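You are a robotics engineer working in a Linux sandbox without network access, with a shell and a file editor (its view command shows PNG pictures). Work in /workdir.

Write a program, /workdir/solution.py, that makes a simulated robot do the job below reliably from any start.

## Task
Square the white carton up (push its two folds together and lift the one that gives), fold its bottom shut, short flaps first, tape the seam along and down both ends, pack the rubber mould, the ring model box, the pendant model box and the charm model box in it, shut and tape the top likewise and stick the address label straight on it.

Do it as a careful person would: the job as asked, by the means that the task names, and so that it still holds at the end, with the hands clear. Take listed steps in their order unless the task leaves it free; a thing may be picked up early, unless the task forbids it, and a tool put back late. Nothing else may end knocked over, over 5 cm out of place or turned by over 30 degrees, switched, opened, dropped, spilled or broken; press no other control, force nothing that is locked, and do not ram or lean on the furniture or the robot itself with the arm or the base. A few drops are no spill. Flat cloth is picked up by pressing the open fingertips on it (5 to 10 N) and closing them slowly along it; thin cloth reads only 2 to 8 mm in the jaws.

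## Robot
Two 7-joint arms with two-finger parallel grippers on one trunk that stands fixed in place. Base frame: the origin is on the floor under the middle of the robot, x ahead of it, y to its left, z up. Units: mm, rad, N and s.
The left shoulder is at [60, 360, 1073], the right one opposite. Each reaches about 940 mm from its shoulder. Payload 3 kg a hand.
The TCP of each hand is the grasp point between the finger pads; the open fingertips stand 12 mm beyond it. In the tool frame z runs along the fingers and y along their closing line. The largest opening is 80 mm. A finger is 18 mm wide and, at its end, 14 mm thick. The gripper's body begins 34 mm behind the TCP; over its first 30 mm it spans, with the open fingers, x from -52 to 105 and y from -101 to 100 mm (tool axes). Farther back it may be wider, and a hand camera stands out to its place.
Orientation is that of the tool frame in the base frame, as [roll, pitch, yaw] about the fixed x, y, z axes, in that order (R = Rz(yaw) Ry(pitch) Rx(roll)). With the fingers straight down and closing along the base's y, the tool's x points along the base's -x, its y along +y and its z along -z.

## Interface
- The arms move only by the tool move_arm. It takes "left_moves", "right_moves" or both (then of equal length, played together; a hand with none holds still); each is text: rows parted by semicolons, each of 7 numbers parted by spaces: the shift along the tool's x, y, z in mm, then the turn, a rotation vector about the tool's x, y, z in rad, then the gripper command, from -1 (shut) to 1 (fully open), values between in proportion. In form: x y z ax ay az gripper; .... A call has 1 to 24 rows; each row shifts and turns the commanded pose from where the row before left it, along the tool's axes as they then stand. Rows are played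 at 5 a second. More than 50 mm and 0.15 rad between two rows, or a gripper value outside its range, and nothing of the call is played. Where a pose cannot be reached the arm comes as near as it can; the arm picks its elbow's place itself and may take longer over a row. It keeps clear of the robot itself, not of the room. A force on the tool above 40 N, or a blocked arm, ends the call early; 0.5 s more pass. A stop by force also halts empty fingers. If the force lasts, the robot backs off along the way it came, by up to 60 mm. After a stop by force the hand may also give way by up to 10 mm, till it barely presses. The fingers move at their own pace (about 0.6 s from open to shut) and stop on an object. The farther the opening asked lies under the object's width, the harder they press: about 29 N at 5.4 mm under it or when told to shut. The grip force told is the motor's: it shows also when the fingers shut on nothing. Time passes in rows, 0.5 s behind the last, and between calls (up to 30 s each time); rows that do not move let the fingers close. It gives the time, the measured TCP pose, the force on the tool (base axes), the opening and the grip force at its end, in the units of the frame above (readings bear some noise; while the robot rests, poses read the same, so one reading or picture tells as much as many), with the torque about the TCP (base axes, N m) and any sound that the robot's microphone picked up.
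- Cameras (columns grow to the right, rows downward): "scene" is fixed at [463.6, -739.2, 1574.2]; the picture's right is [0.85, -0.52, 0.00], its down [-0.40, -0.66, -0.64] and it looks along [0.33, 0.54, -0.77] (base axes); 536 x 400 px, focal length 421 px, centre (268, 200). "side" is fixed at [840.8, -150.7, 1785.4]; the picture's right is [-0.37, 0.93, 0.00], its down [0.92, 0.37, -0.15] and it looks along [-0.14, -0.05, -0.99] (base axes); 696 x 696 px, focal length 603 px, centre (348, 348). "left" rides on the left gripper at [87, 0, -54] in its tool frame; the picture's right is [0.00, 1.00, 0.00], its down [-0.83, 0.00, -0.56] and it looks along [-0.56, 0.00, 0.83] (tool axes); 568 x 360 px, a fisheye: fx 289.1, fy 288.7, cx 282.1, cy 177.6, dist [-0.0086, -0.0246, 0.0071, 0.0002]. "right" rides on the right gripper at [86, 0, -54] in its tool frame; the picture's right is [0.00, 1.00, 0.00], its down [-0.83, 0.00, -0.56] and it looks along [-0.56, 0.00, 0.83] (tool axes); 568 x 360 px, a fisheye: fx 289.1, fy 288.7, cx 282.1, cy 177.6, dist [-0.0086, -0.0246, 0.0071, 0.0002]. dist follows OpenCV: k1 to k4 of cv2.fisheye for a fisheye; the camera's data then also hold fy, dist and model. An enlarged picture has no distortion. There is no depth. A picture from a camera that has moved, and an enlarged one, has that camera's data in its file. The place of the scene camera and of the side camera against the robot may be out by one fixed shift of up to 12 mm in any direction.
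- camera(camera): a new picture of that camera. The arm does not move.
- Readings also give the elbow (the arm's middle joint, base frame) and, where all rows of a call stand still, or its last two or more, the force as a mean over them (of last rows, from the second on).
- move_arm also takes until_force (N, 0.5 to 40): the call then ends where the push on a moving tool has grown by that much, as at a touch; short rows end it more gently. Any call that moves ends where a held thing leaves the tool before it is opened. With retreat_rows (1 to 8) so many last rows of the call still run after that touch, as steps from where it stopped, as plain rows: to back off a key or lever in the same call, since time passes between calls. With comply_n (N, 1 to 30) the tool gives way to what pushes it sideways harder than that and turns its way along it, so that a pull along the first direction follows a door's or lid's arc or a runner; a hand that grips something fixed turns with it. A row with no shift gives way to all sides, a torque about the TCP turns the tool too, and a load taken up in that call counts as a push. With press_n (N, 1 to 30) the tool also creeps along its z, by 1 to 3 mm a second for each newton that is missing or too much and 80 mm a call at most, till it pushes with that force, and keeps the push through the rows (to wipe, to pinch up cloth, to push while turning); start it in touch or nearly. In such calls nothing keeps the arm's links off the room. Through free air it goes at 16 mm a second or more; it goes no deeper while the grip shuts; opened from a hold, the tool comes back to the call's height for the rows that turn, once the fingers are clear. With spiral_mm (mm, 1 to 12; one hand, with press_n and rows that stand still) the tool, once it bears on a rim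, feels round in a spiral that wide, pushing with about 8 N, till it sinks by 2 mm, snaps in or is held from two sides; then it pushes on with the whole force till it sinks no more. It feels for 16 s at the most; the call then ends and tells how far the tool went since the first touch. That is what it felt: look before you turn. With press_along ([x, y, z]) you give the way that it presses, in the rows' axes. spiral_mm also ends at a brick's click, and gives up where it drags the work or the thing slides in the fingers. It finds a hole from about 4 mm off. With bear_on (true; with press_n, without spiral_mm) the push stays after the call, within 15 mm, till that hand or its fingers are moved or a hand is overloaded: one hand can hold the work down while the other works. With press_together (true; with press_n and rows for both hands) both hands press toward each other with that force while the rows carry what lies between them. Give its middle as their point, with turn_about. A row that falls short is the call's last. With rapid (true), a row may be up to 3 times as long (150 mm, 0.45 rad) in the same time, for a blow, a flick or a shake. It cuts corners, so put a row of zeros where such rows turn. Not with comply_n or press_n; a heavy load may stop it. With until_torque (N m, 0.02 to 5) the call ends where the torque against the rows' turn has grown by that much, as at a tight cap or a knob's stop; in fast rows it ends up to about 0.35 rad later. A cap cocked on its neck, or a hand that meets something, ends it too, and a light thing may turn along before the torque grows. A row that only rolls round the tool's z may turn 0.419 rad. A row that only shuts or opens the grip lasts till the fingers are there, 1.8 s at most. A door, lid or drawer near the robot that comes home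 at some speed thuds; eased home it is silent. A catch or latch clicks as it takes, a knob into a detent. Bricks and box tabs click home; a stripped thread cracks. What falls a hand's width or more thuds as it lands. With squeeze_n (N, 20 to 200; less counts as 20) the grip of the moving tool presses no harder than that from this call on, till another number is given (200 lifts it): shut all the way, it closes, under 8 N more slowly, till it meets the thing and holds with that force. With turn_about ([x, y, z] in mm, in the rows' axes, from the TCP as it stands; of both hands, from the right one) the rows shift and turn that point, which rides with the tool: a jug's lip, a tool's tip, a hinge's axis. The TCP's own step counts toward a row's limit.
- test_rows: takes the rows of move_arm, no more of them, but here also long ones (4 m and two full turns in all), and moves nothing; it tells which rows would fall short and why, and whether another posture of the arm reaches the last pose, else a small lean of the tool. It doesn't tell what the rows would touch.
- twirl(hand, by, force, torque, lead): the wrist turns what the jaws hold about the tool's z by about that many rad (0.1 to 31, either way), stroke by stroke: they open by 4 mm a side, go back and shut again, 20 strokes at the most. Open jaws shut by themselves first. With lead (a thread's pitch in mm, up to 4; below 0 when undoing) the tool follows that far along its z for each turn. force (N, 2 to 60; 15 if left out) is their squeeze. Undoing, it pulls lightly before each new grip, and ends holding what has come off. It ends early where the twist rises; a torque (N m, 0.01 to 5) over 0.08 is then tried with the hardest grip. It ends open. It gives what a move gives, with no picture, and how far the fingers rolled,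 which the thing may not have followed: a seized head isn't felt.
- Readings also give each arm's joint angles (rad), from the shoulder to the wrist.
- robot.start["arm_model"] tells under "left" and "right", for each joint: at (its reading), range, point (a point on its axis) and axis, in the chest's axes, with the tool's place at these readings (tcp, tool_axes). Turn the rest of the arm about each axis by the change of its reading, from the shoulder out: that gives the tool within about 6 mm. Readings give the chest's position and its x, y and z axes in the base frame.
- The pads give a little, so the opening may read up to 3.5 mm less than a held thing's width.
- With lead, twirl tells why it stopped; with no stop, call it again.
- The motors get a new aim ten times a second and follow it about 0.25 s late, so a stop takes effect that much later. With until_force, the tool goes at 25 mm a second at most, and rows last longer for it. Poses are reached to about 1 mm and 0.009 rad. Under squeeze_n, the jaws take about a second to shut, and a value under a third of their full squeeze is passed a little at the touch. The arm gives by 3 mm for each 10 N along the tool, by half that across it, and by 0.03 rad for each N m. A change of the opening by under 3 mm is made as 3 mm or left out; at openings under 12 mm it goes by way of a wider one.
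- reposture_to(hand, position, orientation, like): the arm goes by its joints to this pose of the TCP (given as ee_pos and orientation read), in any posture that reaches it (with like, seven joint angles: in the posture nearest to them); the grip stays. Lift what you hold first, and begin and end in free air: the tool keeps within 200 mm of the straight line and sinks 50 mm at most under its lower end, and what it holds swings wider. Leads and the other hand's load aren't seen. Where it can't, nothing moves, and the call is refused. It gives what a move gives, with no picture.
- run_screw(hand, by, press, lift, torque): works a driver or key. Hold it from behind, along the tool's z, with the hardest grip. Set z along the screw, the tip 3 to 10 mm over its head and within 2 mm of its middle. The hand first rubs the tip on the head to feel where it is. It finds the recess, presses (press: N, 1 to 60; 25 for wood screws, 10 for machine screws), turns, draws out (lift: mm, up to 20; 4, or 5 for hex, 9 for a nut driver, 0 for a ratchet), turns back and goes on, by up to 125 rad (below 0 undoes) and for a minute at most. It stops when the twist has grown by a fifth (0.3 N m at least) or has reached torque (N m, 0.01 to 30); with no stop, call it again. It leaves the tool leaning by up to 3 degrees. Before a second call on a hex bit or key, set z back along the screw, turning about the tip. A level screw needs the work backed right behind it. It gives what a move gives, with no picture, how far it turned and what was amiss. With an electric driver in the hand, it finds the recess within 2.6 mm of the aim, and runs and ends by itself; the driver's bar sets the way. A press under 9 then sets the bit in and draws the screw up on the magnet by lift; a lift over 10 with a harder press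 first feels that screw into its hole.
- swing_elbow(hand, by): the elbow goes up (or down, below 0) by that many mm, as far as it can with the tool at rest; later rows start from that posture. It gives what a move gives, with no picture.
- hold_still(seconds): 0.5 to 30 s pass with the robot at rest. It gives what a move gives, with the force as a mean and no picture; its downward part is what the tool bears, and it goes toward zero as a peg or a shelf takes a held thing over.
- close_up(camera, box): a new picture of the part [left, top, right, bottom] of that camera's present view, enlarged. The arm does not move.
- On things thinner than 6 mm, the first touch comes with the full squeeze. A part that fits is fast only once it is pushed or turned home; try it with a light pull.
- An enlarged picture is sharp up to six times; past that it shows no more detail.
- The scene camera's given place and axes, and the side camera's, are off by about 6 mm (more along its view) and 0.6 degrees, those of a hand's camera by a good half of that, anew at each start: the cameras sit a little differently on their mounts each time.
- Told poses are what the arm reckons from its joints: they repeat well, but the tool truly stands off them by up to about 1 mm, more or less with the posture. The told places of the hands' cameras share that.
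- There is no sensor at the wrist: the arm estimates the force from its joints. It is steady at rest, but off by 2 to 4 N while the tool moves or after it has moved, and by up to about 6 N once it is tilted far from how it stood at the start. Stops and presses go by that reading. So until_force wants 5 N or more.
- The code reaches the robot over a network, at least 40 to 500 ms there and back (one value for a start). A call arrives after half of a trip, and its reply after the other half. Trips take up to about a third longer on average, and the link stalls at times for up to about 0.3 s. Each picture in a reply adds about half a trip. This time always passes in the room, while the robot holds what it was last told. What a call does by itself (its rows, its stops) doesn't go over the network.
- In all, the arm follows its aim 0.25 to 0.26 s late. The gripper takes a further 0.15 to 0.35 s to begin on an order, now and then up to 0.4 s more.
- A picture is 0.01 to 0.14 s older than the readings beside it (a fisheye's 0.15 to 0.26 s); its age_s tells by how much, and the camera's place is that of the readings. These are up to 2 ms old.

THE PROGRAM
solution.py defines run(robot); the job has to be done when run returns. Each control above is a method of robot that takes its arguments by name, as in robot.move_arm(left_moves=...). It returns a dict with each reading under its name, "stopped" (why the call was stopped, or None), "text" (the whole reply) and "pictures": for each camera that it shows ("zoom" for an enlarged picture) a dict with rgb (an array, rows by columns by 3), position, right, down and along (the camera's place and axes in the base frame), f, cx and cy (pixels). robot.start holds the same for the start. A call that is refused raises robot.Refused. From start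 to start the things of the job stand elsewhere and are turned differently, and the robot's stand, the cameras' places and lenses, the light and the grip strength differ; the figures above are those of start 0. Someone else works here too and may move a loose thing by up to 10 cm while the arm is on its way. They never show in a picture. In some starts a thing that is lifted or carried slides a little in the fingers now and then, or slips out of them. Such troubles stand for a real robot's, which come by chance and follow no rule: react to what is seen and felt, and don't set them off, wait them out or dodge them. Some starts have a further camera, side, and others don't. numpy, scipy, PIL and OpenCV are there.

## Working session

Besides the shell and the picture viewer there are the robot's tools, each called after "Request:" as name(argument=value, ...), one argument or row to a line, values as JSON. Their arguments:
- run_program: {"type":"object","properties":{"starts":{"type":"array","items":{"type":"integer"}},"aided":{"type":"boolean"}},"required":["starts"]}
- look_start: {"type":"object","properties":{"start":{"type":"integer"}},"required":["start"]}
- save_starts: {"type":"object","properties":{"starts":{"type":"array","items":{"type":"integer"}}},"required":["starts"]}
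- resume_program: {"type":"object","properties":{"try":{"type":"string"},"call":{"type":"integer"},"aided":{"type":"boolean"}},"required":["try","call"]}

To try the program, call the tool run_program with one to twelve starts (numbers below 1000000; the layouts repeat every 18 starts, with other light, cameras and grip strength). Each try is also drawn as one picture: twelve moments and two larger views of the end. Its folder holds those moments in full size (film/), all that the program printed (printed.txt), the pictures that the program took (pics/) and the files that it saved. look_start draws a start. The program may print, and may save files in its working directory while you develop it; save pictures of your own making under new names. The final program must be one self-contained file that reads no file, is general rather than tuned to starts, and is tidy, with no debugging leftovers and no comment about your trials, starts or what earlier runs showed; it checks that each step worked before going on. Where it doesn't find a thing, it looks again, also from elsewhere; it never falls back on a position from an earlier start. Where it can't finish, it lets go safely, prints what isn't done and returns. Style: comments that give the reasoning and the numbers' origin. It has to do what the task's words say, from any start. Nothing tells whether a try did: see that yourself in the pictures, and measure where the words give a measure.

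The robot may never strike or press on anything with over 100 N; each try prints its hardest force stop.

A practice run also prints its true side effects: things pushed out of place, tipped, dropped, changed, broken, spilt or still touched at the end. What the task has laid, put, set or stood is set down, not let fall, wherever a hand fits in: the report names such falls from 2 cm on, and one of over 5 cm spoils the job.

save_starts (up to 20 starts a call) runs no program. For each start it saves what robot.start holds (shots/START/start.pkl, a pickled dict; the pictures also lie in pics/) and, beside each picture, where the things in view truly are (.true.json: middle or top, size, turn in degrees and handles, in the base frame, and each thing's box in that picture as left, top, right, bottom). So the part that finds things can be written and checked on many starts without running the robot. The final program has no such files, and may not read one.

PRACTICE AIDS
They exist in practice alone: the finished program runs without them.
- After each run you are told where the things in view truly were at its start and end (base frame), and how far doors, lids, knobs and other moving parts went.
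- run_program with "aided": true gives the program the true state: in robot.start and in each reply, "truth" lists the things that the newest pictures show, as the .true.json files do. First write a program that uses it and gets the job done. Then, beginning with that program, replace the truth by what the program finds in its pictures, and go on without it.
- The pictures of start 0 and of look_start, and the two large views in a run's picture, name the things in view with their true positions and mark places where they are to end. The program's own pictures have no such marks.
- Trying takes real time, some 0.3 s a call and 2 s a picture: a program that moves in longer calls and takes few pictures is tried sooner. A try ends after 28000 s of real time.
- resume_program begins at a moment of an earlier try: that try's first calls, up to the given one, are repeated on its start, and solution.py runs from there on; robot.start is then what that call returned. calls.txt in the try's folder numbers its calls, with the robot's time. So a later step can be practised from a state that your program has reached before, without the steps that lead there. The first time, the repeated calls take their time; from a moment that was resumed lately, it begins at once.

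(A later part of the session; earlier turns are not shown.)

```bash
cd /workdir; sed -n 1,330p src/g_job.py
```

```text
# ---------------------------------------------------------------- the job

def close(a, b, mm, degrees):
    return max(a.gap(b) / (mm, np.radians(degrees))) < 1


def check(worked, complaint):
    if not worked:
        raise Trouble(complaint)


class Job:
    """The steps of the job. Each begins from what it sees, so it can be tried again after trouble."""

    def __init__(self, robot):
        self.rig = Rig(robot)
        self.eyes = Eyes(self.rig)
        self.planner = Planner(self.rig, self.eyes)
        self.work = self.site = None    # what the carton was last placed for, and where
        self.held = {}                  # for a laden hand, the thing's name and the grasp on it
        self.strips = 0                 # how many ends are taped
        self.used = []                  # the goods once packed, the feeder once empty
        self.steps = [("find the things", self.eyes.survey),
                      ("square the carton up", self.erect),
                      ("stand the carton bottom up", self.stand_up),
                      ("fold the bottom shut", self.fold),
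                      ("tape the bottom", lambda: self.tape(1, FLIPPING)),
                      ("turn the carton over", self.turn_over),
                      *[("pack the " + name, lambda name=name: self.pack(name)) for name in GOODS],
                      ("fold the top shut", self.fold),
                      ("tape the top", lambda: self.tape(2, ADDRESSING)),
                      ("stick the label on", self.address)]

    @property
    def carton(self):
        return self.eyes.places["carton"]

    def loose(self):
        return [name for name in GOODS if name not in self.used]

    # ------------------------------------------------------------ keeping track

    def review(self):
        """Looks at all the things again, as they may have been moved or have slipped from a hand."""
        for name in THINGS:
            if name in self.loose() and name not in self.rig.room and self.eyes.sees_packed(name):
                self.used.append(name)
            if name not in self.used:
                # What the carton hides just now is sought again when its turn comes.
                with suppress(*[Trouble] * (name != "carton")):
                    self.eyes.find(name, "right" if name in ("carton", "gun") else "left", [])

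    def confirm(self, pictures):
        """Measures the carton afresh; the work planned only holds if it is about where it was."""
        expected = self.carton
        seen = self.eyes.recognise("carton", pictures)
        check(seen and close(expected, seen, 25, 8), "the carton is not as expected")
        return pictures

    def take_stand(self, paths, opening):
        """Brings hands to the starts of their paths on the carton, the nearer one first."""
        for hand in sorted(paths, key=lambda hand: norm(self.rig.aim[hand].p - self.carton.p)):
            self.rig.grip(hand, opening)
            self.rig.travel(hand, self.carton @ sparse(paths[hand]))

    def hover(self, hand, name, grasps, onward=lambda grasp: []):
        """Brings a hand over the best of some grasps() on a thing; gives it in the thing's frame.

        Things may be moved while the arm is on its way, so the hand stops short, where its
        camera sees the whole thing, and seeks it again.
        """
        self.rig.park(OTHER[hand])
        for _ in range(4):
            place = self.eyes.places[name]
            paths = [place @ [before(grasp), grasp] + onward(grasp) for grasp in grasps()]
            check(paths, "there is no room to grasp the %s" % name)
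            grasp = place.inverse() @ self.rig.travel(hand, *paths)[1]
            seen = self.eyes.recognise(name, [self.eyes.shoot(hand)])
            if seen and close(place, seen, 10, 8):
                self.rig.go(hand, [seen @ grasp + z * Z for z in (80, 35)], step=20)
                return grasp
            if not seen:
                self.eyes.find(name, hand, [])
        raise Trouble("the %s does not stay in one place" % name)

    def withdraw(self):
        """Takes both hands off the work, and sets down what they still hold."""
        rig, eyes, self.site = self.rig, self.eyes, None
        for hand in HANDS:
            if hand in self.held and rig.opening(hand) < 10:
                del self.held[hand]
                rig.load[hand] = None
            if rig.load[hand] is None:
                rig.grip(hand, max(rig.jaws[hand], 40))
        low = [hand for hand in HANDS if eyes.top and rig.aim[hand].p[2] < eyes.top + 240]
        if low:
            # Level hands may have the carton between them, so they draw back before they rise.
            clear = {hand: rig.aim[hand].back(20 * (rig.aim[hand].R[2, 2] > -0.3)) for hand in low}
            rig.move({hand: [pose, pose + (eyes.top + 250 - pose.p[2]) * Z] for hand, pose in clear.items()}, step=10)
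        for hand, (name, grasp) in list(self.held.items()):
            rig.park(OTHER[hand])
            self.put(hand, name, grasp, [eyes.places[name]])

    # ------------------------------------------------------------ moving things about

    def bring(self, *works):
        """Slides the carton to a place that suits some work, and clears the goods from there."""
        placed = self.site and self.work in works and close(self.carton, self.site, 25, 8)
        if self.site and not placed:
            self.review()
        shape = self.carton.inverse() @ self.rig.room["carton"]
        stuck = [name for name in self.loose() if not self.grasps("left", name)]
        if not placed:
            self.work, self.site = self.planner.site(self.carton, shape, works, stuck)
        work = self.work

        def easy():
            return self.planner.ease([self.carton], shape, work, np.ones(1), 0.12)

        site = self.carton if placed and easy() else self.site
        needed = carried(site.p, site.R, np.vstack([filled(shape), work.balls])) + (0, 0, 0, work.berth - 4)
        for _ in range(10):
            way = self.planner.slide(self.carton, site, shape, stuck)
            swept = np.vstack([needed, *carried(*stacked(way), filled(shape))])
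            for name in self.loose():
                if name not in stuck and clearance(swept, self.rig.room[name]) < 4:
                    self.set_aside(name, swept)
            if close(self.carton, site, 4, 2) or close(self.carton, site, 8, 4) and easy():
                return
            self.drag(way)
        raise Trouble("the carton does not follow the hand")

    def drag(self, way):
        """Slides the carton by an upright flap, or else by bearing on it."""
        rig, eyes = self.rig, self.eyes
        pinch = eyes.skew and pinching(eyes.upper)
        grasps = pinch or (dragging(LID)[1::2] if eyes.skew else dragging(12))      # a pad on each long flap
        rig.grip("right", 40 if pinch else 80)
        grasp = self.hover("right", "carton", lambda: grasps, lambda grasp: [pose @ grasp for pose in way])
        rig.go("right", self.carton @ grasp + 4 * Z, step=15)
        if pinch:
            rig.grip("right", 0, squeeze_n=200)
            rig.shift("right", 3 * Z)
        else:
            rig.bear("right", 10)
        grasp = self.carton.inverse() @ rig.aim["right"]
        path = subdivide([[pose @ grasp for pose in way]], 12, 0.05 if pinch else 0.02)[0][1:]
        if not pinch:
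            # Two pads slip if they twist a carton on the spot; one that slides in circles turns freely.
            path = [pose + 10 * turn(Z, 45 * i) @ X for i, pose in enumerate(path)] + path[-1:]
        rig.go("right", path)
        rig.grip("right", 40 if pinch else 80)
        rig.shift("right", 130 * Z)
        eyes.place("carton", way[-1])
        eyes.find("carton", "right", [eyes.shoot("right")])

    def access(self, hand, poses, *ignored):
        """The room (mm, up to 15) that an open hand has on its way to each of some grasps."""
        rig, paths = self.rig, [[before(pose), pose + 70 * Z, pose + 35 * Z, pose] for pose in poses]
        room = clearance(carried(*stacked(sum(paths, [])), OPEN_HAND), rig.obstacles("bench", *ignored))
        ease = rig.arms[hand].postures(paths, rig.obstacles(), 16)[1]
        return np.minimum(room.reshape(-1, 4).min(1), 100 * ease - 8).clip(None, 15)

    def grasps(self, hand, name, least=0):
        """The ways in which a hand can take one of the goods, best first; it is the right that packs.

        The hand's balls are some 6 mm too big, so at need the room may be as little as least.
        """
        ways = holds(self.eyes.things[name].size, hand == "right")
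        room = self.access(hand, self.eyes.places[name] @ ways, name).clip(None, 8)
        order = np.argsort(np.linspace(0, 6, len(ways)) - room)[:12]
        return [ways[i] for i in order if room[i] > np.clip(room.max() - 2, least, 0)]

    def pick(self, hand, name, grasps, opening, squeeze):
        """Lifts a thing by one of some grasps(); gives the hand's pose in the thing's frame."""
        rig, eyes = self.rig, self.eyes
        for _ in range(4):
            rig.grip(hand, opening)
            grasp = self.hover(hand, name, grasps)
            pose, thing = eyes.places[name] @ grasp, eyes.things[name]
            if not rig.go(hand, pose, until_force=7):
                eyes.lifted |= {name} & set(GOODS)
                rig.grip(hand, 0, squeeze_n=squeeze)
                rig.shift(hand, 130 * Z, step=25); st('picked',[hand])
                if abs(rig.opening(hand) - thing.size @ np.abs(grasp.R[:, 1]).round()) < 7:
                    if name in GOODS and on_edge(thing.size) and grasp.R[2, 0] < -0.5:
                        eyes.things[name], grasp = GOODS[name], laid_flat(thing.size, grasp)
                    self.held[hand], rig.load[hand] = (name, grasp), filled(grasp.inverse() @ eyes.things[name].bulk)
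                    del rig.room[name]
                    return grasp
                rig.go(hand, pose, until_force=7)
                rig.grip(hand, opening)
            rig.shift(hand, 130 * Z)
        raise Trouble("the %s could not be picked up" % name)

    def let_go(self, hand):
        self.rig.grip(hand, min(self.rig.opening(hand) + 14, 80))
        self.rig.load[hand] = None
        del self.held[hand]

    def put(self, hand, name, grasp, places):
        """Stands the held thing at the best of some places on the bench."""
        rig = self.rig
        pose = rig.travel(hand, *[[place @ grasp + z * Z for z in (110, 0)] for place in places])[1]
        rig.go(hand, pose + 40 * Z, step=25)
        rig.touch(hand, -55 * Z, 5)
        self.let_go(hand)
        self.eyes.place(name, pose @ grasp.inverse())
        rig.shift(hand, 60 * Z)
        rig.jaws[hand] = 80
        rig.go(hand, before(pose))
        self.eyes.find(name, hand, [self.eyes.shoot(hand)])
        self.eyes.lifted.discard(name)

    def set_aside(self, name, swept, hand_over=False):
        """Moves one of the goods out of the way of some balls, and before it any that hem it in.

        To hand it over, it goes where the right hand can take it for packing.
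        """
        eyes, place = self.eyes, self.eyes.places[name]
        for other in self.loose():
            beside = 0 < norm(eyes.places[other].p - place.p) < 150
            if beside and not self.grasps("left", name) and self.grasps("left", other):
                self.set_aside(other, [*swept, vec(*place.p, 90)])
        grasp = self.pick("left", name, lambda: self.grasps("left", name, -6), 80, 20)
        near = vec(450, 0 if hand_over else 300, 0)
        places = [Pose(p, turn(Z, yaw) @ place.R) for margin in (80, 55)
                  for p in eyes.free_spots(near, margin, swept)[:60:3] for yaw in (0, -45, 45, -90, 90)]
        check(places, "the bench has no room for the %s" % name)
        room = self.access("left", [place @ grasp for place in places])
        if hand_over:
            taken = sum([place @ holds(GOODS[name].size, True)[:2] for place in places], [])
            room = np.minimum(room, self.access("right", taken).reshape(-1, 2).max(1))
        print('  aside',name,hand_over,room.max(),(room>10).sum())
        self.put("left", name, grasp, [places[i] for i in np.flatnonzero(room > room.max() - 2)[:8]])

    # ------------------------------------------------------------ setting the carton up

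    def erect(self):
        if not self.eyes.skew:
            self.bring(ERECTING)
            self.square()
            self.lock()
        self.eyes.find("carton", "left", self.look_into_mouth())
        check(abs(self.eyes.skew - 90) < 15, "the carton does not stay square")

    def look_into_mouth(self):
        return [self.eyes.look("left", self.carton.p, self.carton.yaw + 55, 380, 45)]

    def square(self):
        """Pushes the two folds together and lifts the right one; ends with that hand holding the carton square."""
        rig, eyes = self.rig, self.eyes
        self.take_stand({hand: [beside_fold(hand, 110)] + [squaring(hand, a) for a in OPENING] for hand in HANDS}, 50)
        self.confirm([eyes.shoot(hand) for hand in HANDS])
        flat = self.carton
        rig.move({hand: flat @ [beside_fold(hand, 30), beside_fold(hand, 5)] for hand in HANDS}, step=20)
        # The left fold is only 7 mm high, so that hand feels for the bench.
        low = (rig.touch("left", -15 * Z).p - (flat @ beside_fold("left", -3)).p) * Z
        rig.move({"left": [flat @ beside_fold("left", 0) + low, flat @ squaring("left", 0) + low],
                  "right": flat @ [beside_fold("right", 0), squaring("right", 0) + 5 * X]}, step=5)
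        # Where the right hand feels the carton against the left tells its length to the millimetre.
        slack = {"left": low, "right": rig.touch("right", flat.R @ X * -15).p - (flat @ squaring("right", 0)).p}
        print('slack',low[2].round(1),flat.R.T@slack['right'])
        for part in (OPENING[:19],OPENING[19:]):
            rig.move({hand: [flat @ squaring(hand, a) + slack[hand] for a in part] for hand in HANDS}, step=4)
            st('sq%d'%part[-1])
        rig.bear("right", 25, rig.aim["right"].R[:, 2], 40); st('cradle')
        eyes.lower, eyes.upper, eyes.skew = OPEN, OPEN, 90
        lying = eyes.place("carton", flat @ LYING)
        rig.go("left", [rig.aim["left"] + lying.R @ by for by in (vec(-15, 0, 0), vec(-40, 20, 0))], step=8)
        rig.shift("left", 180 * Z)

    def lock(self):
        """Folds one short flap in, which keeps the walls from springing back; it only fits a square carton."""
        rig, eyes = self.rig, self.eyes
        for _ in range(6):
            pictures = self.look_into_mouth()
            if not eyes.recognise("carton", pictures):
                pictures = [eyes.look("left", self.carton.p, self.carton.yaw + 20, 420, 35)]
                check(eyes.recognise("carton", pictures), "the carton did not open")
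            if eyes.flap(2, pictures) > 35:
                break
            if abs(eyes.skew - 90) > 1.5:
                rig.shift("right", -WIDTH * cos(eyes.skew) * self.carton.R[:, 0], step=3)
                continue
            rig.grip("left", 0)
            path = rig.travel("left", self.carton @ locking())
            rig.go("left", path[1], step=25)
            rig.go("left", path[2:], step=6); st('lock')
            rig.go("left", path[::-1], step=25)
            eyes.expect(2, 52)
        rig.go("right", [rig.aim["right"] + self.carton.R @ by for by in (vec(6, 10, 0), vec(40, 40, 0))], step=5)
        rig.shift("right", 100 * Z)

    def roll(self, axis, angle, shape, grasp):
        """Turns the carton between both hands; gives the pose in which that leaves it."""
        rig, carton = self.rig, self.carton
        axis = carton.R @ axis
        approach, carry, retreat = ({hand: rolling(hand, carton, axis, angle, shape, grasp)[k] for hand in HANDS}
                                    for k in range(3))
        self.take_stand({hand: carton.inverse() @ (approach[hand] + carry[hand] + retreat[hand]) for hand in HANDS}, 40)
        check(not rig.move({hand: approach[hand][:2] for hand in HANDS}, until_force=12),
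              "a hand met something beside the carton")
        idle = (rig.force("left") - rig.force("right")) @ axis
        rig.move({hand: approach[hand][2:] for hand in HANDS}, step=10); print('  squeeze',round((rig.force("left") - rig.force("right")) @ axis - idle))
        check((rig.force("left") - rig.force("right")) @ axis > idle + 4, "the carton is not between the hands")
        rig.move(carry, step=15, angle=0.1); st('rolled')
        rig.move(retreat, step=10, angle=0.1)
        return rolled(carton, axis, angle, shape)

    def look_over(self):
        eyes = self.eyes
        eyes.find("carton", "left", [eyes.look(hand, self.carton.p, -SIDE[hand] * 50) for hand in HANDS])

    def stand_up(self):
        if self.carton.R[2, 2] < 0.5:
            self.eyes.place("carton", self.roll(*STANDING_UP))
        self.look_over()

    def turn_over(self):
        eyes = self.eyes
        if eyes.lower is OPEN:
            self.bring(FLIPPING)
            carton = self.roll(*TURNING_OVER)
            eyes.lower, eyes.upper, eyes.skew = SHUT, OPEN, 90
            eyes.place("carton", carton @ Pose(0 * Z, turn(Y, 180)))
        self.look_over()

    # ------------------------------------------------------------ shutting and taping an end
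```

```bash
cd /workdir; sed -n 330,600p src/g_job.py; cat dev/dbg.py
```

```text
    def fold(self):
        rig, eyes = self.rig, self.eyes
        self.bring(*SEALING)
        if eyes.upper[1] < FOLDED:
            self.crease()
            rig.grip("right", 80)
            gap = FLAP * (sin(eyes.upper[2]) - sin(eyes.upper[0])) / 2
            rig.go("right", self.carton @ holding_short_flaps(gap), step=12); st('hold',['right'])
            self.fold_long_flap("left", 1)
        self.stand_by_flaps(1)
        if eyes.upper[3] < FOLDED:
            self.fold_long_flap("right", 3)
        self.stand_by_flaps(3)

    def crease(self):
        """Overbends the short flaps; each springs back by half, far enough in for one hand to hold both."""
        rig, eyes = self.rig, self.eyes
        for _ in range(5):
            self.take_stand({"left": sum(folding("left"), []),
                             "right": holding_short_flaps() + creasing(1) + creasing(-1)}, 70)
            pictures = self.confirm([eyes.shoot(hand) for hand in HANDS])
            angle, k = min((eyes.flap(k, pictures), k) for k in (0, 2))
            if angle > 49:
                return
            path = self.carton @ creasing(1 - k, angle)
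            rig.grip("right", 0)
            rig.go("right", path[:2])
            rig.go("right", path[2:-1], step=6)
            rig.go("right", [path[-1], self.carton @ holding_short_flaps()[0]])
            eyes.expect(k, 58)
        raise Trouble("the short flaps do not stay in")

    def fold_long_flap(self, hand, k):
        """Folds a long flap flat. It springs back by half, which still keeps the short flaps down."""
        rig = self.rig
        approach, first, second, back = self.carton @ list(folding(hand, self.eyes.upper[k]))
        rig.go(hand, approach[1:-1], step=25)
        rig.go(hand, approach[-1:] + first, step=5); st('f40',[hand])
        if hand == "left":
            rig.shift("right", 130 * Z, step=15)
            rig.shift("right", self.carton.R @ vec(0, -100, 40))
        rig.go(hand, second, step=8); st('f95',[hand])
        rig.go(hand, back)
        self.eyes.expect([0, 2, k], (87, 87, 45))

    def stand_by_flaps(self, k):
        self.take_stand({hand: sum(folding(hand), []) for hand in HANDS}, 70)
        pictures = self.confirm([self.eyes.shoot(hand) for hand in HANDS])
        check(self.eyes.flap(k, pictures) > FOLDED, "a long flap does not stay in")

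    def tape(self, strips, next_work):
        rig, eyes = self.rig, self.eyes
        if self.strips < strips:
            self.bring(*SEALING)
            self.pick("right", "gun", lambda: [HANDLE], 60, 200)
            rig.travel("right", self.carton @ sparse(sum(taping(self.work.onward), [])),
                       beside=self.carton @ holding_long_flaps()); eyes.shoot('right')
            self.confirm([eyes.look("left", self.carton.p + 60 * Z, self.carton.yaw - 50, 400, 55)])
            self.draw_tape()
            self.strips += 1
            self.put("right", "gun", HANDLE, [eyes.places["gun"]])
        self.check_tape(-1, eyes.look("left", self.carton.p, self.carton.yaw - 25, 380, 50))
        # A hand only gets round to see the far wall once the carton is nearer.
        self.bring(next_work)
        rig.park("left")
        rig.travel("right", [self.carton @ PEERING])
        self.check_tape(1, eyes.shoot("right"))

    def check_tape(self, end, picture):
        self.confirm([picture])
        if not self.eyes.taped(end, picture):
            self.strips -= 1
            raise Trouble("the tape does not run along the seam and down both ends")

    def start_tape(self, stroke):
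        """Rolls up the far wall; the tape has caught there once it is heard to unwind."""
        rig, outward, clear = self.rig, self.carton.R[:, 0], self.rig.aim["right"]
        rig.sounds.clear()
        for deeper in (0, 6, 12):
            rig.go("right", [pose + -deeper * outward for pose in stroke], step=7); gr('start')
            if rig.heard("rip"):
                return
            rig.go("right", [clear + 54 * Z, clear], step=7)
        raise Trouble("the tape does not catch on the carton")

    def press_roller(self):
        """Shifts the gun along its length till the roller bears on the lid with 10 N; gives that shift.

        The force reading errs by as much as the tape needs to stick. The arm's give tells it
        better, 0.45 mm for each newton.
        """
        rig, shift = self.rig, 0
        for _ in range(3):
            aim, at = (pose @ GUN_GRIP.inverse() for pose in (rig.aim["right"], rig.pose("right")))
            missing = np.clip(4.5 + (aim.p - at.p)[2], -4, 4)
            if abs(missing) < 1:
                break
            rig.shift("right", missing * aim.R[:, 0], step=3); gr('  press')
            shift += missing
        return shift

    def draw_tape(self):
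        """One strip from the far wall to the near one, while the left hand holds the carton."""
        rig, eyes, carton, onward = self.rig, self.eyes, self.carton, self.work.onward
        ahead = carton.R[:, 0]
        slide = onward * ahead
        parts, steady = iter(carton @ taping(onward)), (carton + slide) @ steadying()
        deeper, inward = 0, 0

        def draw(path=None, step=7):
            rig.go("right", [pose + (inward - deeper * pose.R[:, 0]) for pose in path or next(parts)], step=step); gr('draw')

        self.take_stand({"left": helping_to_tape(onward)}, 70)
        rig.go("left", carton @ holding_long_flaps()[1:], step=12); st('hold',['left'])
        draw(step=20)
        self.start_tape(next(parts))
        draw()
        deeper = self.press_roller()
        draw()
        if onward:
            # The left hand drags the carton; the roller eases off, to spare it the friction.
            lifted = {"left": rig.aim["left"] + -2 * Z, "right": rig.aim["right"] + 4 * Z}
            rig.move({hand: [pose, pose + slide] for hand, pose in lifted.items()}, step=10); st('slid')
            eyes.place("carton", carton + slide)
        rig.go("left", steady[:3], step=25)
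        draw()
        # The carton may have lagged or been pulled back, and the roller has to clear its corner.
        eyes.expect(range(4), SHUT)
        eyes.recognise("carton", [eyes.shoot("left")])
        inward = (self.carton.p - carton.p - slide) @ ahead * ahead
        rig.go("left", [pose + inward for pose in steady[3:]], step=20)
        rig.bear("left", 14)
        draw()
        start = rig.aim["right"].p - inward
        with suppress(Trouble):     # a weak grip gives way at less, but at enough for the tape
            rig.bear("right", 7, ahead, 9)
        inward = rig.aim["right"].p - start; gr('bear')
        draw()
        rig.sounds.clear()
        for pose in next(parts):
            if not rig.heard("snap"):
                draw([pose])
        draw(step=15)
        rig.go("left", steady[:1:-1], step=25)

    # ------------------------------------------------------------ packing

    def pack(self, name):
        """Makes two stacks by turns. In the task's order each thing ends 15 mm above the other
        stack, which the camera has to clear."""
        rig, eyes = self.rig, self.eyes
        if name in self.used:
            return
        count = list(GOODS).index(name)
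        side = 1 - 2 * (count % 2)
        height = sum(thing.shape[..., 2].max() for thing in list(GOODS.values())[count::-2])
        self.bring(FILLING)
        for _ in range(3):
            if self.grasps("right", name) and not on_edge(eyes.things[name].size):
                break
            self.set_aside(name, [], hand_over=True)
        self.pick("right", name, lambda: self.grasps("right", name), 80, 20)
        check(any(self.stow(side, height, aside) for aside in (0, -4, 4)), "the hand does not get into the carton")
        check(eyes.sees_packed(name), "the %s is not seen in the carton" % name)
        self.used.append(name)

    def stow(self, side, height, aside):
        """Lowers the held thing onto its stack and lets go; tells whether it got there."""
        rig, eyes = self.rig, self.eyes
        self.confirm([eyes.look("right", self.carton @ vec(0, 25 * side, 60), self.carton.yaw + 90 * side, 310, 10)])
        path = rig.travel("right", self.carton @ packing(side, height, aside))
        check(rig.opening("right") > 20, "one of the goods slipped from the hand")
        rig.go("right", path[1], step=25)
        if not rig.go("right", path[2:-1], step=5, until_force=12):
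            rig.go("right", path[-1], step=5, until_force=8)
        st('down',['right']); print((self.carton.inverse()@rig.pose('right')).p,FLOOR+height)
        arrived = rig.pose("right").p[2] < path[-1].p[2] + 14
        if arrived:
            self.let_go("right")
        rig.go("right", [pose for pose in path[::-1] if pose.p[2] > rig.aim["right"].p[2]], step=15)
        return arrived

    # ------------------------------------------------------------ the label

    def address(self):
        if "feeder" not in self.used:
            self.bring(ADDRESSING)
            self.take_label()
        if self.rig.load["left"] is not None:
            self.lay_label()
        self.smooth_label()

    def take_label(self):
        rig, eyes, way = self.rig, self.eyes, OFFERED @ peeling()
        rig.grip("left", 60)
        self.hover("left", "feeder", lambda: way[:1], lambda _: eyes.places["feeder"] @ way)
        feeder = eyes.places["feeder"]
        rig.go("left", feeder @ way[:2], step=10)
        rig.grip("left", 0, squeeze_n=200); st('pinch',['left'])
        rig.go("left", feeder @ way[2:], step=8)
        bare = shown([eyes.shoot("left")], feeder @ OFFERED @ brick(40, 40, 0), "dark")
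        check(bare.mean() > 0.5, "the label stays on the feeder")
        rig.load["left"] = filled(boxes((-38, 38, -60, 0, 0, 100)))
        self.used.append("feeder")

    def lay_label(self):
        """The glue clings to a finger, so the right hand holds the label down while the left draws away."""
        rig, eyes = self.rig, self.eyes
        rig.travel("left", self.carton @ LABEL @ sparse(sum(labelling(), [])))
        rig.grip("right", 30)
        self.confirm([eyes.look("right", self.carton.p, self.carton.yaw + 110, 340, 40)])
        label = self.carton @ LABEL; print('goal',label.p,label.yaw)
        lay, leave = label @ labelling()
        rig.go("left", lay, step=6)
        rig.go("right", rig.travel("right", label @ dabbing(40, 30), beside=leave)[1], step=20)
        rig.bear("right", 12)
        rig.grip("left", 10)
        rig.load["left"] = None
        rig.go("left", leave, step=1.5)
        rig.shift("left", label.R @ vec(-90, 0, 90))
        rig.shift("right", 60 * Z)

    def smooth_label(self):
        """Dabs the label down all over, as wiping would drag the carton; then checks it by its red band."""
        rig, label = self.rig, self.carton @ LABEL
        rig.park("left")
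        rig.travel("right", label @ (dabbing(48) + dabbing(-48)))
        for x, opening in ((-4, 30), (-34, 30), (-50, 44), (26, 44), (42, 44)):
            down = label @ dabbing(x)[1]
            rig.jaws["right"] = opening
            rig.go("right", [down + 25 * Z, down], step=12)
            rig.bear("right", 12)
            rig.shift("right", 30 * Z)
        rig.jaws["right"] = 80
        rig.shift("right", 100 * Z)
        pictures = self.confirm([self.eyes.look("right", self.carton.p, label.yaw, 320, 25)]); snap('right','res',None,0,['address'])
        seen, share = locate(boxes((-20, -7, -33, 33, 0, 1)), self.carton @ LABEL, pictures, "red", 10); print('  label',seen.p,seen.yaw,share)
        check(share > 0.4 and close(seen, self.carton @ LABEL, 20, 5), "the label does not lie straight on the lid")

    # ------------------------------------------------------------ seeing it through

    def attempt(self, step):
        """Tries a step up to five times, with a fresh look round after each trouble; tells if it worked."""
        for again in range(5):
            try:
                if again:
                    self.withdraw()
                if again and self.work:
                    self.review()
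                step()
                return True
            except Exception as trouble:
                print("Trouble:", trouble); oops()
        return False

    def leave_off(self):
        for action in (self.withdraw, lambda: self.rig.park("left"), lambda: self.rig.park("right")):
            try:
                action()
            except (Trouble, self.rig.robot.Refused) as trouble:
                print("Trouble:", trouble)


def run(robot):
    job = Job(robot)
    while job.steps and job.attempt(job.steps[0][1]):
        job.steps.pop(0)
    job.leave_off()
    print("Not done: " + "; ".join(name for name, _ in job.steps) if job.steps else "Done.")
# ---- development hooks (never part of the final program)
import builtins, pickle, time, traceback
np.set_printoptions(suppress=True,linewidth=200,precision=2)
def print(*a):
    with open('log.txt','a') as f: builtins.print(*a,file=f)
DBG={'n':0,'truth':{},'hop':False}
_note=Rig.note
def note(s,r):
    _note(s,r)
    if r.get('heard'): print('   heard',r['heard'])
    if r['stopped'] and 'as was asked' not in r['stopped']: print('   STOP',r['stopped'][:150])
    for k,v in r.items():
        if 'out of reach' in k: print('   !',k,v)
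Rig.note=note
_hop=Rig.hop
def hop(s,h,q):
    was=s.joints(h); t=s.reading['time']; d=np.abs(q-s.joints(h)).max(); ok=_hop(s,h,q); e=np.abs(q-s.joints(h)).max()
    if not ok or e>0.3 or DBG['hop'] or s.reading['time']-t>6: print('   hop',h,ok,'d%.2f err %.2f %.1fs'%(d,e,s.reading['time']-t),q,was,s.reading['text'][:s.reading['text'].find('time')][:200] if s.reading['time']-t>6 else '')
    return ok
Rig.hop=hop
_init=Rig.__init__
def init(s,robot):
    if 'arm_model' not in robot.start:
        r=robot.hold_still(seconds=0.5); pics=robot.start.get('pictures'); robot.start.update(r); robot.start.update(ARM); robot.start['pictures']=pics
    _init(s,robot); DBG['rig']=s
    for h in HANDS:
        if s.reading[h+'_finger_force']>15: s.jaws[h]=0
Rig.__init__=init
def st(tag,hs=HANDS):
    s=DBG['rig']; print(tag,'t=%.0f'%s.reading['time'],' | '.join('%s p%s F%s o%.1f'%(h[0],s.pose(h).p.round(1),s.force(h),s.opening(h)) for h in hs))
def tr(tag='',more=(),T=None):
    T={t['name']:t for t in (T or DBG['rig'].reading.get('truth') or [])}; DBG['truth'].update(T); o=[]
    for n,t in sorted(T.items()):
        if 'now' in t and 'carton' in n:
            if abs(t['now'])>.5 and 'back wall' not in n and not ('right wall' in n and 'white carton left wall' in T): o.append(''.join(w[0] for w in n.replace('back','K').split()[2:])+'=%g'%(round(t['now'],1 if 'wall' in n else 0)+0))
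        elif n=='white carton' or any(m in n for m in more): o.append('%s %s y%s t%s'%(n.split()[-1 if n=='white carton' else 0],[int(x) for x in t.get('centre',t.get('top'))],t['yaw'],t.get('tilt')))
    print('  T',tag,' '.join(o)); return DBG['truth']
def dproj(c,P):
    d=np.asarray(P,float)-c['position']; x,y,z=d@c['right'],d@c['down'],d@c['along']
    if c.get('model')=='fisheye':
        r=np.hypot(x,y)+1e-9; t=np.arctan2(r,z)
        return np.stack([c['cx']+c['f']*t*x/r,c['cy']+c['fy']*t*y/r],-1)
    return np.stack([c['cx']+c['f']*x/z,c['cy']+c['f']*y/z],-1)
def snap(cam,name=None,P=None,rad=220,more=()):
    robot=DBG['rig'].robot; r=robot.camera(camera=cam); p=r['pictures'][cam]; T=r.get('truth')
    if P is not None:
        uv=dproj(p,P); k=rad/norm(P-p['position'])*p['f']; H,W=p['rgb'].shape[:2]
        try: p=robot.close_up(camera=cam,box=[int(max(0,uv[0]-k)),int(max(0,uv[1]-k)),int(min(W,uv[0]+k)),int(min(H,uv[1]+k))])['pictures']['zoom']
        except Exception as e: print('zoom',e)
    if name:
        im=p['rgb'][:,:,::-1]; DBG['n']+=1; name='v%02d_%s'%(DBG['n'],name)
        cv2.imwrite(name+'.png',im[::-1,::-1] if cam in HANDS else im); pickle.dump(dict(p,poses={h:(DBG['rig'].pose(h).p,DBG['rig'].pose(h).R) for h in HANDS},truth=T),open(name+'.pkl','wb'))
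    return tr(name or '',more,T) if T else None
def campose(pos,target,right):
    al=unit(target-pos); r=unit(right-al*(right@al)); R=np.column_stack([r,np.cross(al,r),al])@np.array([[0,1,0],[-0.828,0,-0.561],[-0.561,0,0.828]])
    R=Rotation.from_matrix(R).as_matrix(); return Pose(pos-R@[86.5,0,-54],R)
def truecarton(up):
    T=DBG['truth']; c=vec(*T['white carton']['centre']); a=T['white carton']['yaw']; u=turn(Z,a)@X; w=np.cross(Z,u)*-up
    th=[t['now'] for n,t in T.items() if n.endswith(('left wall','right wall'))]; th=th[0] if th else 90
    m=c+76.75*(u*cos(th)+w*sin(th)); return spot(m[0],m[1],740,wrap(a+30,180)-30)
CONSTS=[OPEN,SHUT,ERECTING,FLIPPING,FILLING,ADDRESSING,*SEALING]
def plain(o):
    if isinstance(o,Pose): return ('@P',o.p,o.R)
    if isinstance(o,Thing): return ('@G',(o.colour,o.shape,o.bulk,o.detail),0)
    for i,w in enumerate(CONSTS):
        if o is w: return ('@C',i,0)
    if isinstance(o,tuple): return ('@T',[plain(v) for v in o],0)
    if isinstance(o,dict): return {k:plain(v) for k,v in o.items()}
    if isinstance(o,list): return [plain(v) for v in o]
    return o
def unplain(o):
    if isinstance(o,tuple) and len(o)==3 and isinstance(o[0],str) and o[0]=='@G': return Thing(*o[1])
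    if isinstance(o,tuple) and len(o)==3 and isinstance(o[0],str) and o[0]=='@P': return Pose(o[1],o[2])
    if isinstance(o,tuple) and len(o)==3 and isinstance(o[0],str): return CONSTS[o[1]] if o[0]=='@C' else tuple(unplain(o[1]))
    if isinstance(o,dict): return {k:unplain(v) for k,v in o.items()}
    if isinstance(o,list): return [unplain(v) for v in o]
    return o
SKIP={'robot','arms','reading','rig','eyes','planner','steps'}
def parts(job): return dict(job=job,rig=job.rig,eyes=job.eyes)
class Counted:
    def __init__(s,robot,n): s._r=robot; s.n=n; s.start=robot.start; s.Refused=robot.Refused
    def __getattr__(s,k):
        f=getattr(s._r,k)
        def g(**a):
            r=f(**a); s.n+=1; return r
        return g
_site=Planner.site
def site(s,*a):
    t=time.time(); w,r=_site(s,*a); print('  site',r.p.round(),round(r.yaw),'same' if r is a[0] else '',np.round(getattr(s,'last',[0]),2),'%.0fs'%(time.time()-t)); return w,r
Planner.site=site
_shoot=Eyes.shoot
def shoot(s,h):
    r=s.rig.robot; got={}
    class R:
        def camera(_,**k): got.update(r.camera(**k)); return got
    s.rig.robot=R()
    try: p=_shoot(s,h)
    finally: s.rig.robot=r
    T=got.get('truth') or []; DBG['truth'].update({t['name']:t for t in T}); DBG['last']=T
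    for hand,(n,g) in DBG['job'].held.items():
        for t in T:
            if t['name'].endswith(n):
                b=THINGS[n].bulk.reshape(-1,3); print('  INHAND',n.split()[0],((s.rig.pose(hand)@g.inverse()).inverse()@vec(*t['centre'])-(b.min(0)+b.max(0))/2).round())
    if KEEP: pickle.dump(dict(got['pictures'][h],hand=h,truth=T,reading={k:v for k,v in s.rig.reading.items() if k not in('pictures','truth')},eyes=plain({k:v for k,v in vars(s).items() if k not in SKIP}),room=s.rig.room,load=s.rig.load),open('shot_%04d.pkl'%r.n,'wb'))
    return p
Eyes.shoot=shoot
_fit=fit; SH=[]
def fit(*a):
    r=_fit(*a); SH.append(int(100*r[1])); return r
_rec=Eyes.recognise
def recognise(s,n,*a,**k):
    SH.clear(); was=s.places.get(n); r=_rec(s,n,*a,**k); t=DBG['truth'].get({'carton':'white carton'}.get(n,n))
    if 'leaflet' in s.rig.room and len(a[0])<8 or r is None: print('  see',n.split()[0],'#%d'%s.rig.robot.n,r and '%s %.1f'%(r.p.round(1),r.yaw),'moved %.1f %.1f'%tuple(r.gap(was)*(1,57.3)) if r and was else '','q%d/%d'%(max(SH+[0]),len(SH)),*(('sk%.1f'%s.skew,s.upper.round(),truestate()) if n=='carton' and s.skew else ()),'true %s %s'%(t['centre'],t['yaw']) if t and n!='carton' else '')
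    return r
Eyes.recognise=recognise
KEEP=True; UNTIL=99
def after(job): pass
def run(robot):
    import base64,zlib
    ck=pickle.loads(zlib.decompress(base64.b64decode(CK))) if CK else dict(i=0,n=0,state={})
    robot=Counted(robot,ck['n'])
    try:
        job=Job(robot); DBG['job']=job
        for k,v in ck['state'].items(): vars(parts(job)[k]).update(unplain(v))
        for i,(name,step) in list(enumerate(job.steps))[ck['i']:UNTIL]:
            t=time.time(); print('==',i,name,'#%d'%robot.n,'t=%.0f'%job.rig.reading['time']); DBG['oops']=0
            if not job.attempt(step): job.leave_off(); print('GAVE UP',name); return
            pickle.dump(dict(i=i+1,n=robot.n,state={k:plain({a:b for a,b in vars(o).items() if a not in SKIP}) for k,o in parts(job).items()}),open('ck_%02d.pkl'%(i+1),'wb'))
        UNTIL<99 or job.leave_off(); after(job); print('DONE #%d'%robot.n,'t=%.0f'%job.rig.reading['time'])
    except Enough: print('ENOUGH')
    except Exception: print('#%d'%robot.n,''.join(l for l in traceback.format_exc().splitlines(True) if '^^' not in l and 'File' not in l)[-900:]); st('fail'); snap('scene','fail',DBG['job'].eyes.places['carton'].p if 'carton' in DBG['job'].eyes.places else None,350)

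def truestate():
    T={t['name']:t for t in DBG.get('last',[])}; W={n.split()[2]:t for n,t in T.items() if n.endswith(' wall')}
    if not T: return ''
    if 'white carton' in T: W['front']=T['white carton']
    c=[(vec(*W[a]['centre'])+W[b]['centre'])/2 for a,b in (('left','right'),('front','back')) if a in W and b in W]
    return 'TRUE %s y%s sk%s %s'%((np.mean(c,0).round(1) if c else None),T.get('white carton',{}).get('yaw'),[t['now'] for n,t in W.items() if n in('left','right')][:1],' '.join(''.join(w[0] for w in n.replace('back','K').split()[2:4])+str(round(t['now'])) for n,t in sorted(T.items()) if n.endswith('flap') and abs(t['now'])>.9))

def gr(tag):
    rig=DBG['rig']; c=DBG['job'].carton; f=lambda P:c.inverse()@P@GUN_GRIP.inverse(); a,m=f(rig.aim['right']),f(rig.pose('right'))
    print(tag,'aim',(a.p-LID*Z).round(),'dev',(m.p-a.p).round(1),'sw %.0f'%np.degrees(np.arctan2(-m.R[0,0],-m.R[2,0])),'F',(rig.force('right')@c.R).round(1),'o%.1f'%rig.opening('right'),'L',(rig.force('left')@c.R).round())

class Enough(BaseException): pass
OOPS=3
def oops():
    import sys
    job=DBG['job']; print('OOPS #%d'%job.rig.robot.n,sys.exc_info()[0].__name__,'/'.join('%s'%f.name for f in traceback.extract_tb(sys.exc_info()[2])[1:])); st('fail')
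    snap('scene','fail',job.eyes.places['carton'].p if 'carton' in job.eyes.places else None,350); DBG['oops']+=1
    if DBG['oops']>=OOPS: raise Enough
```

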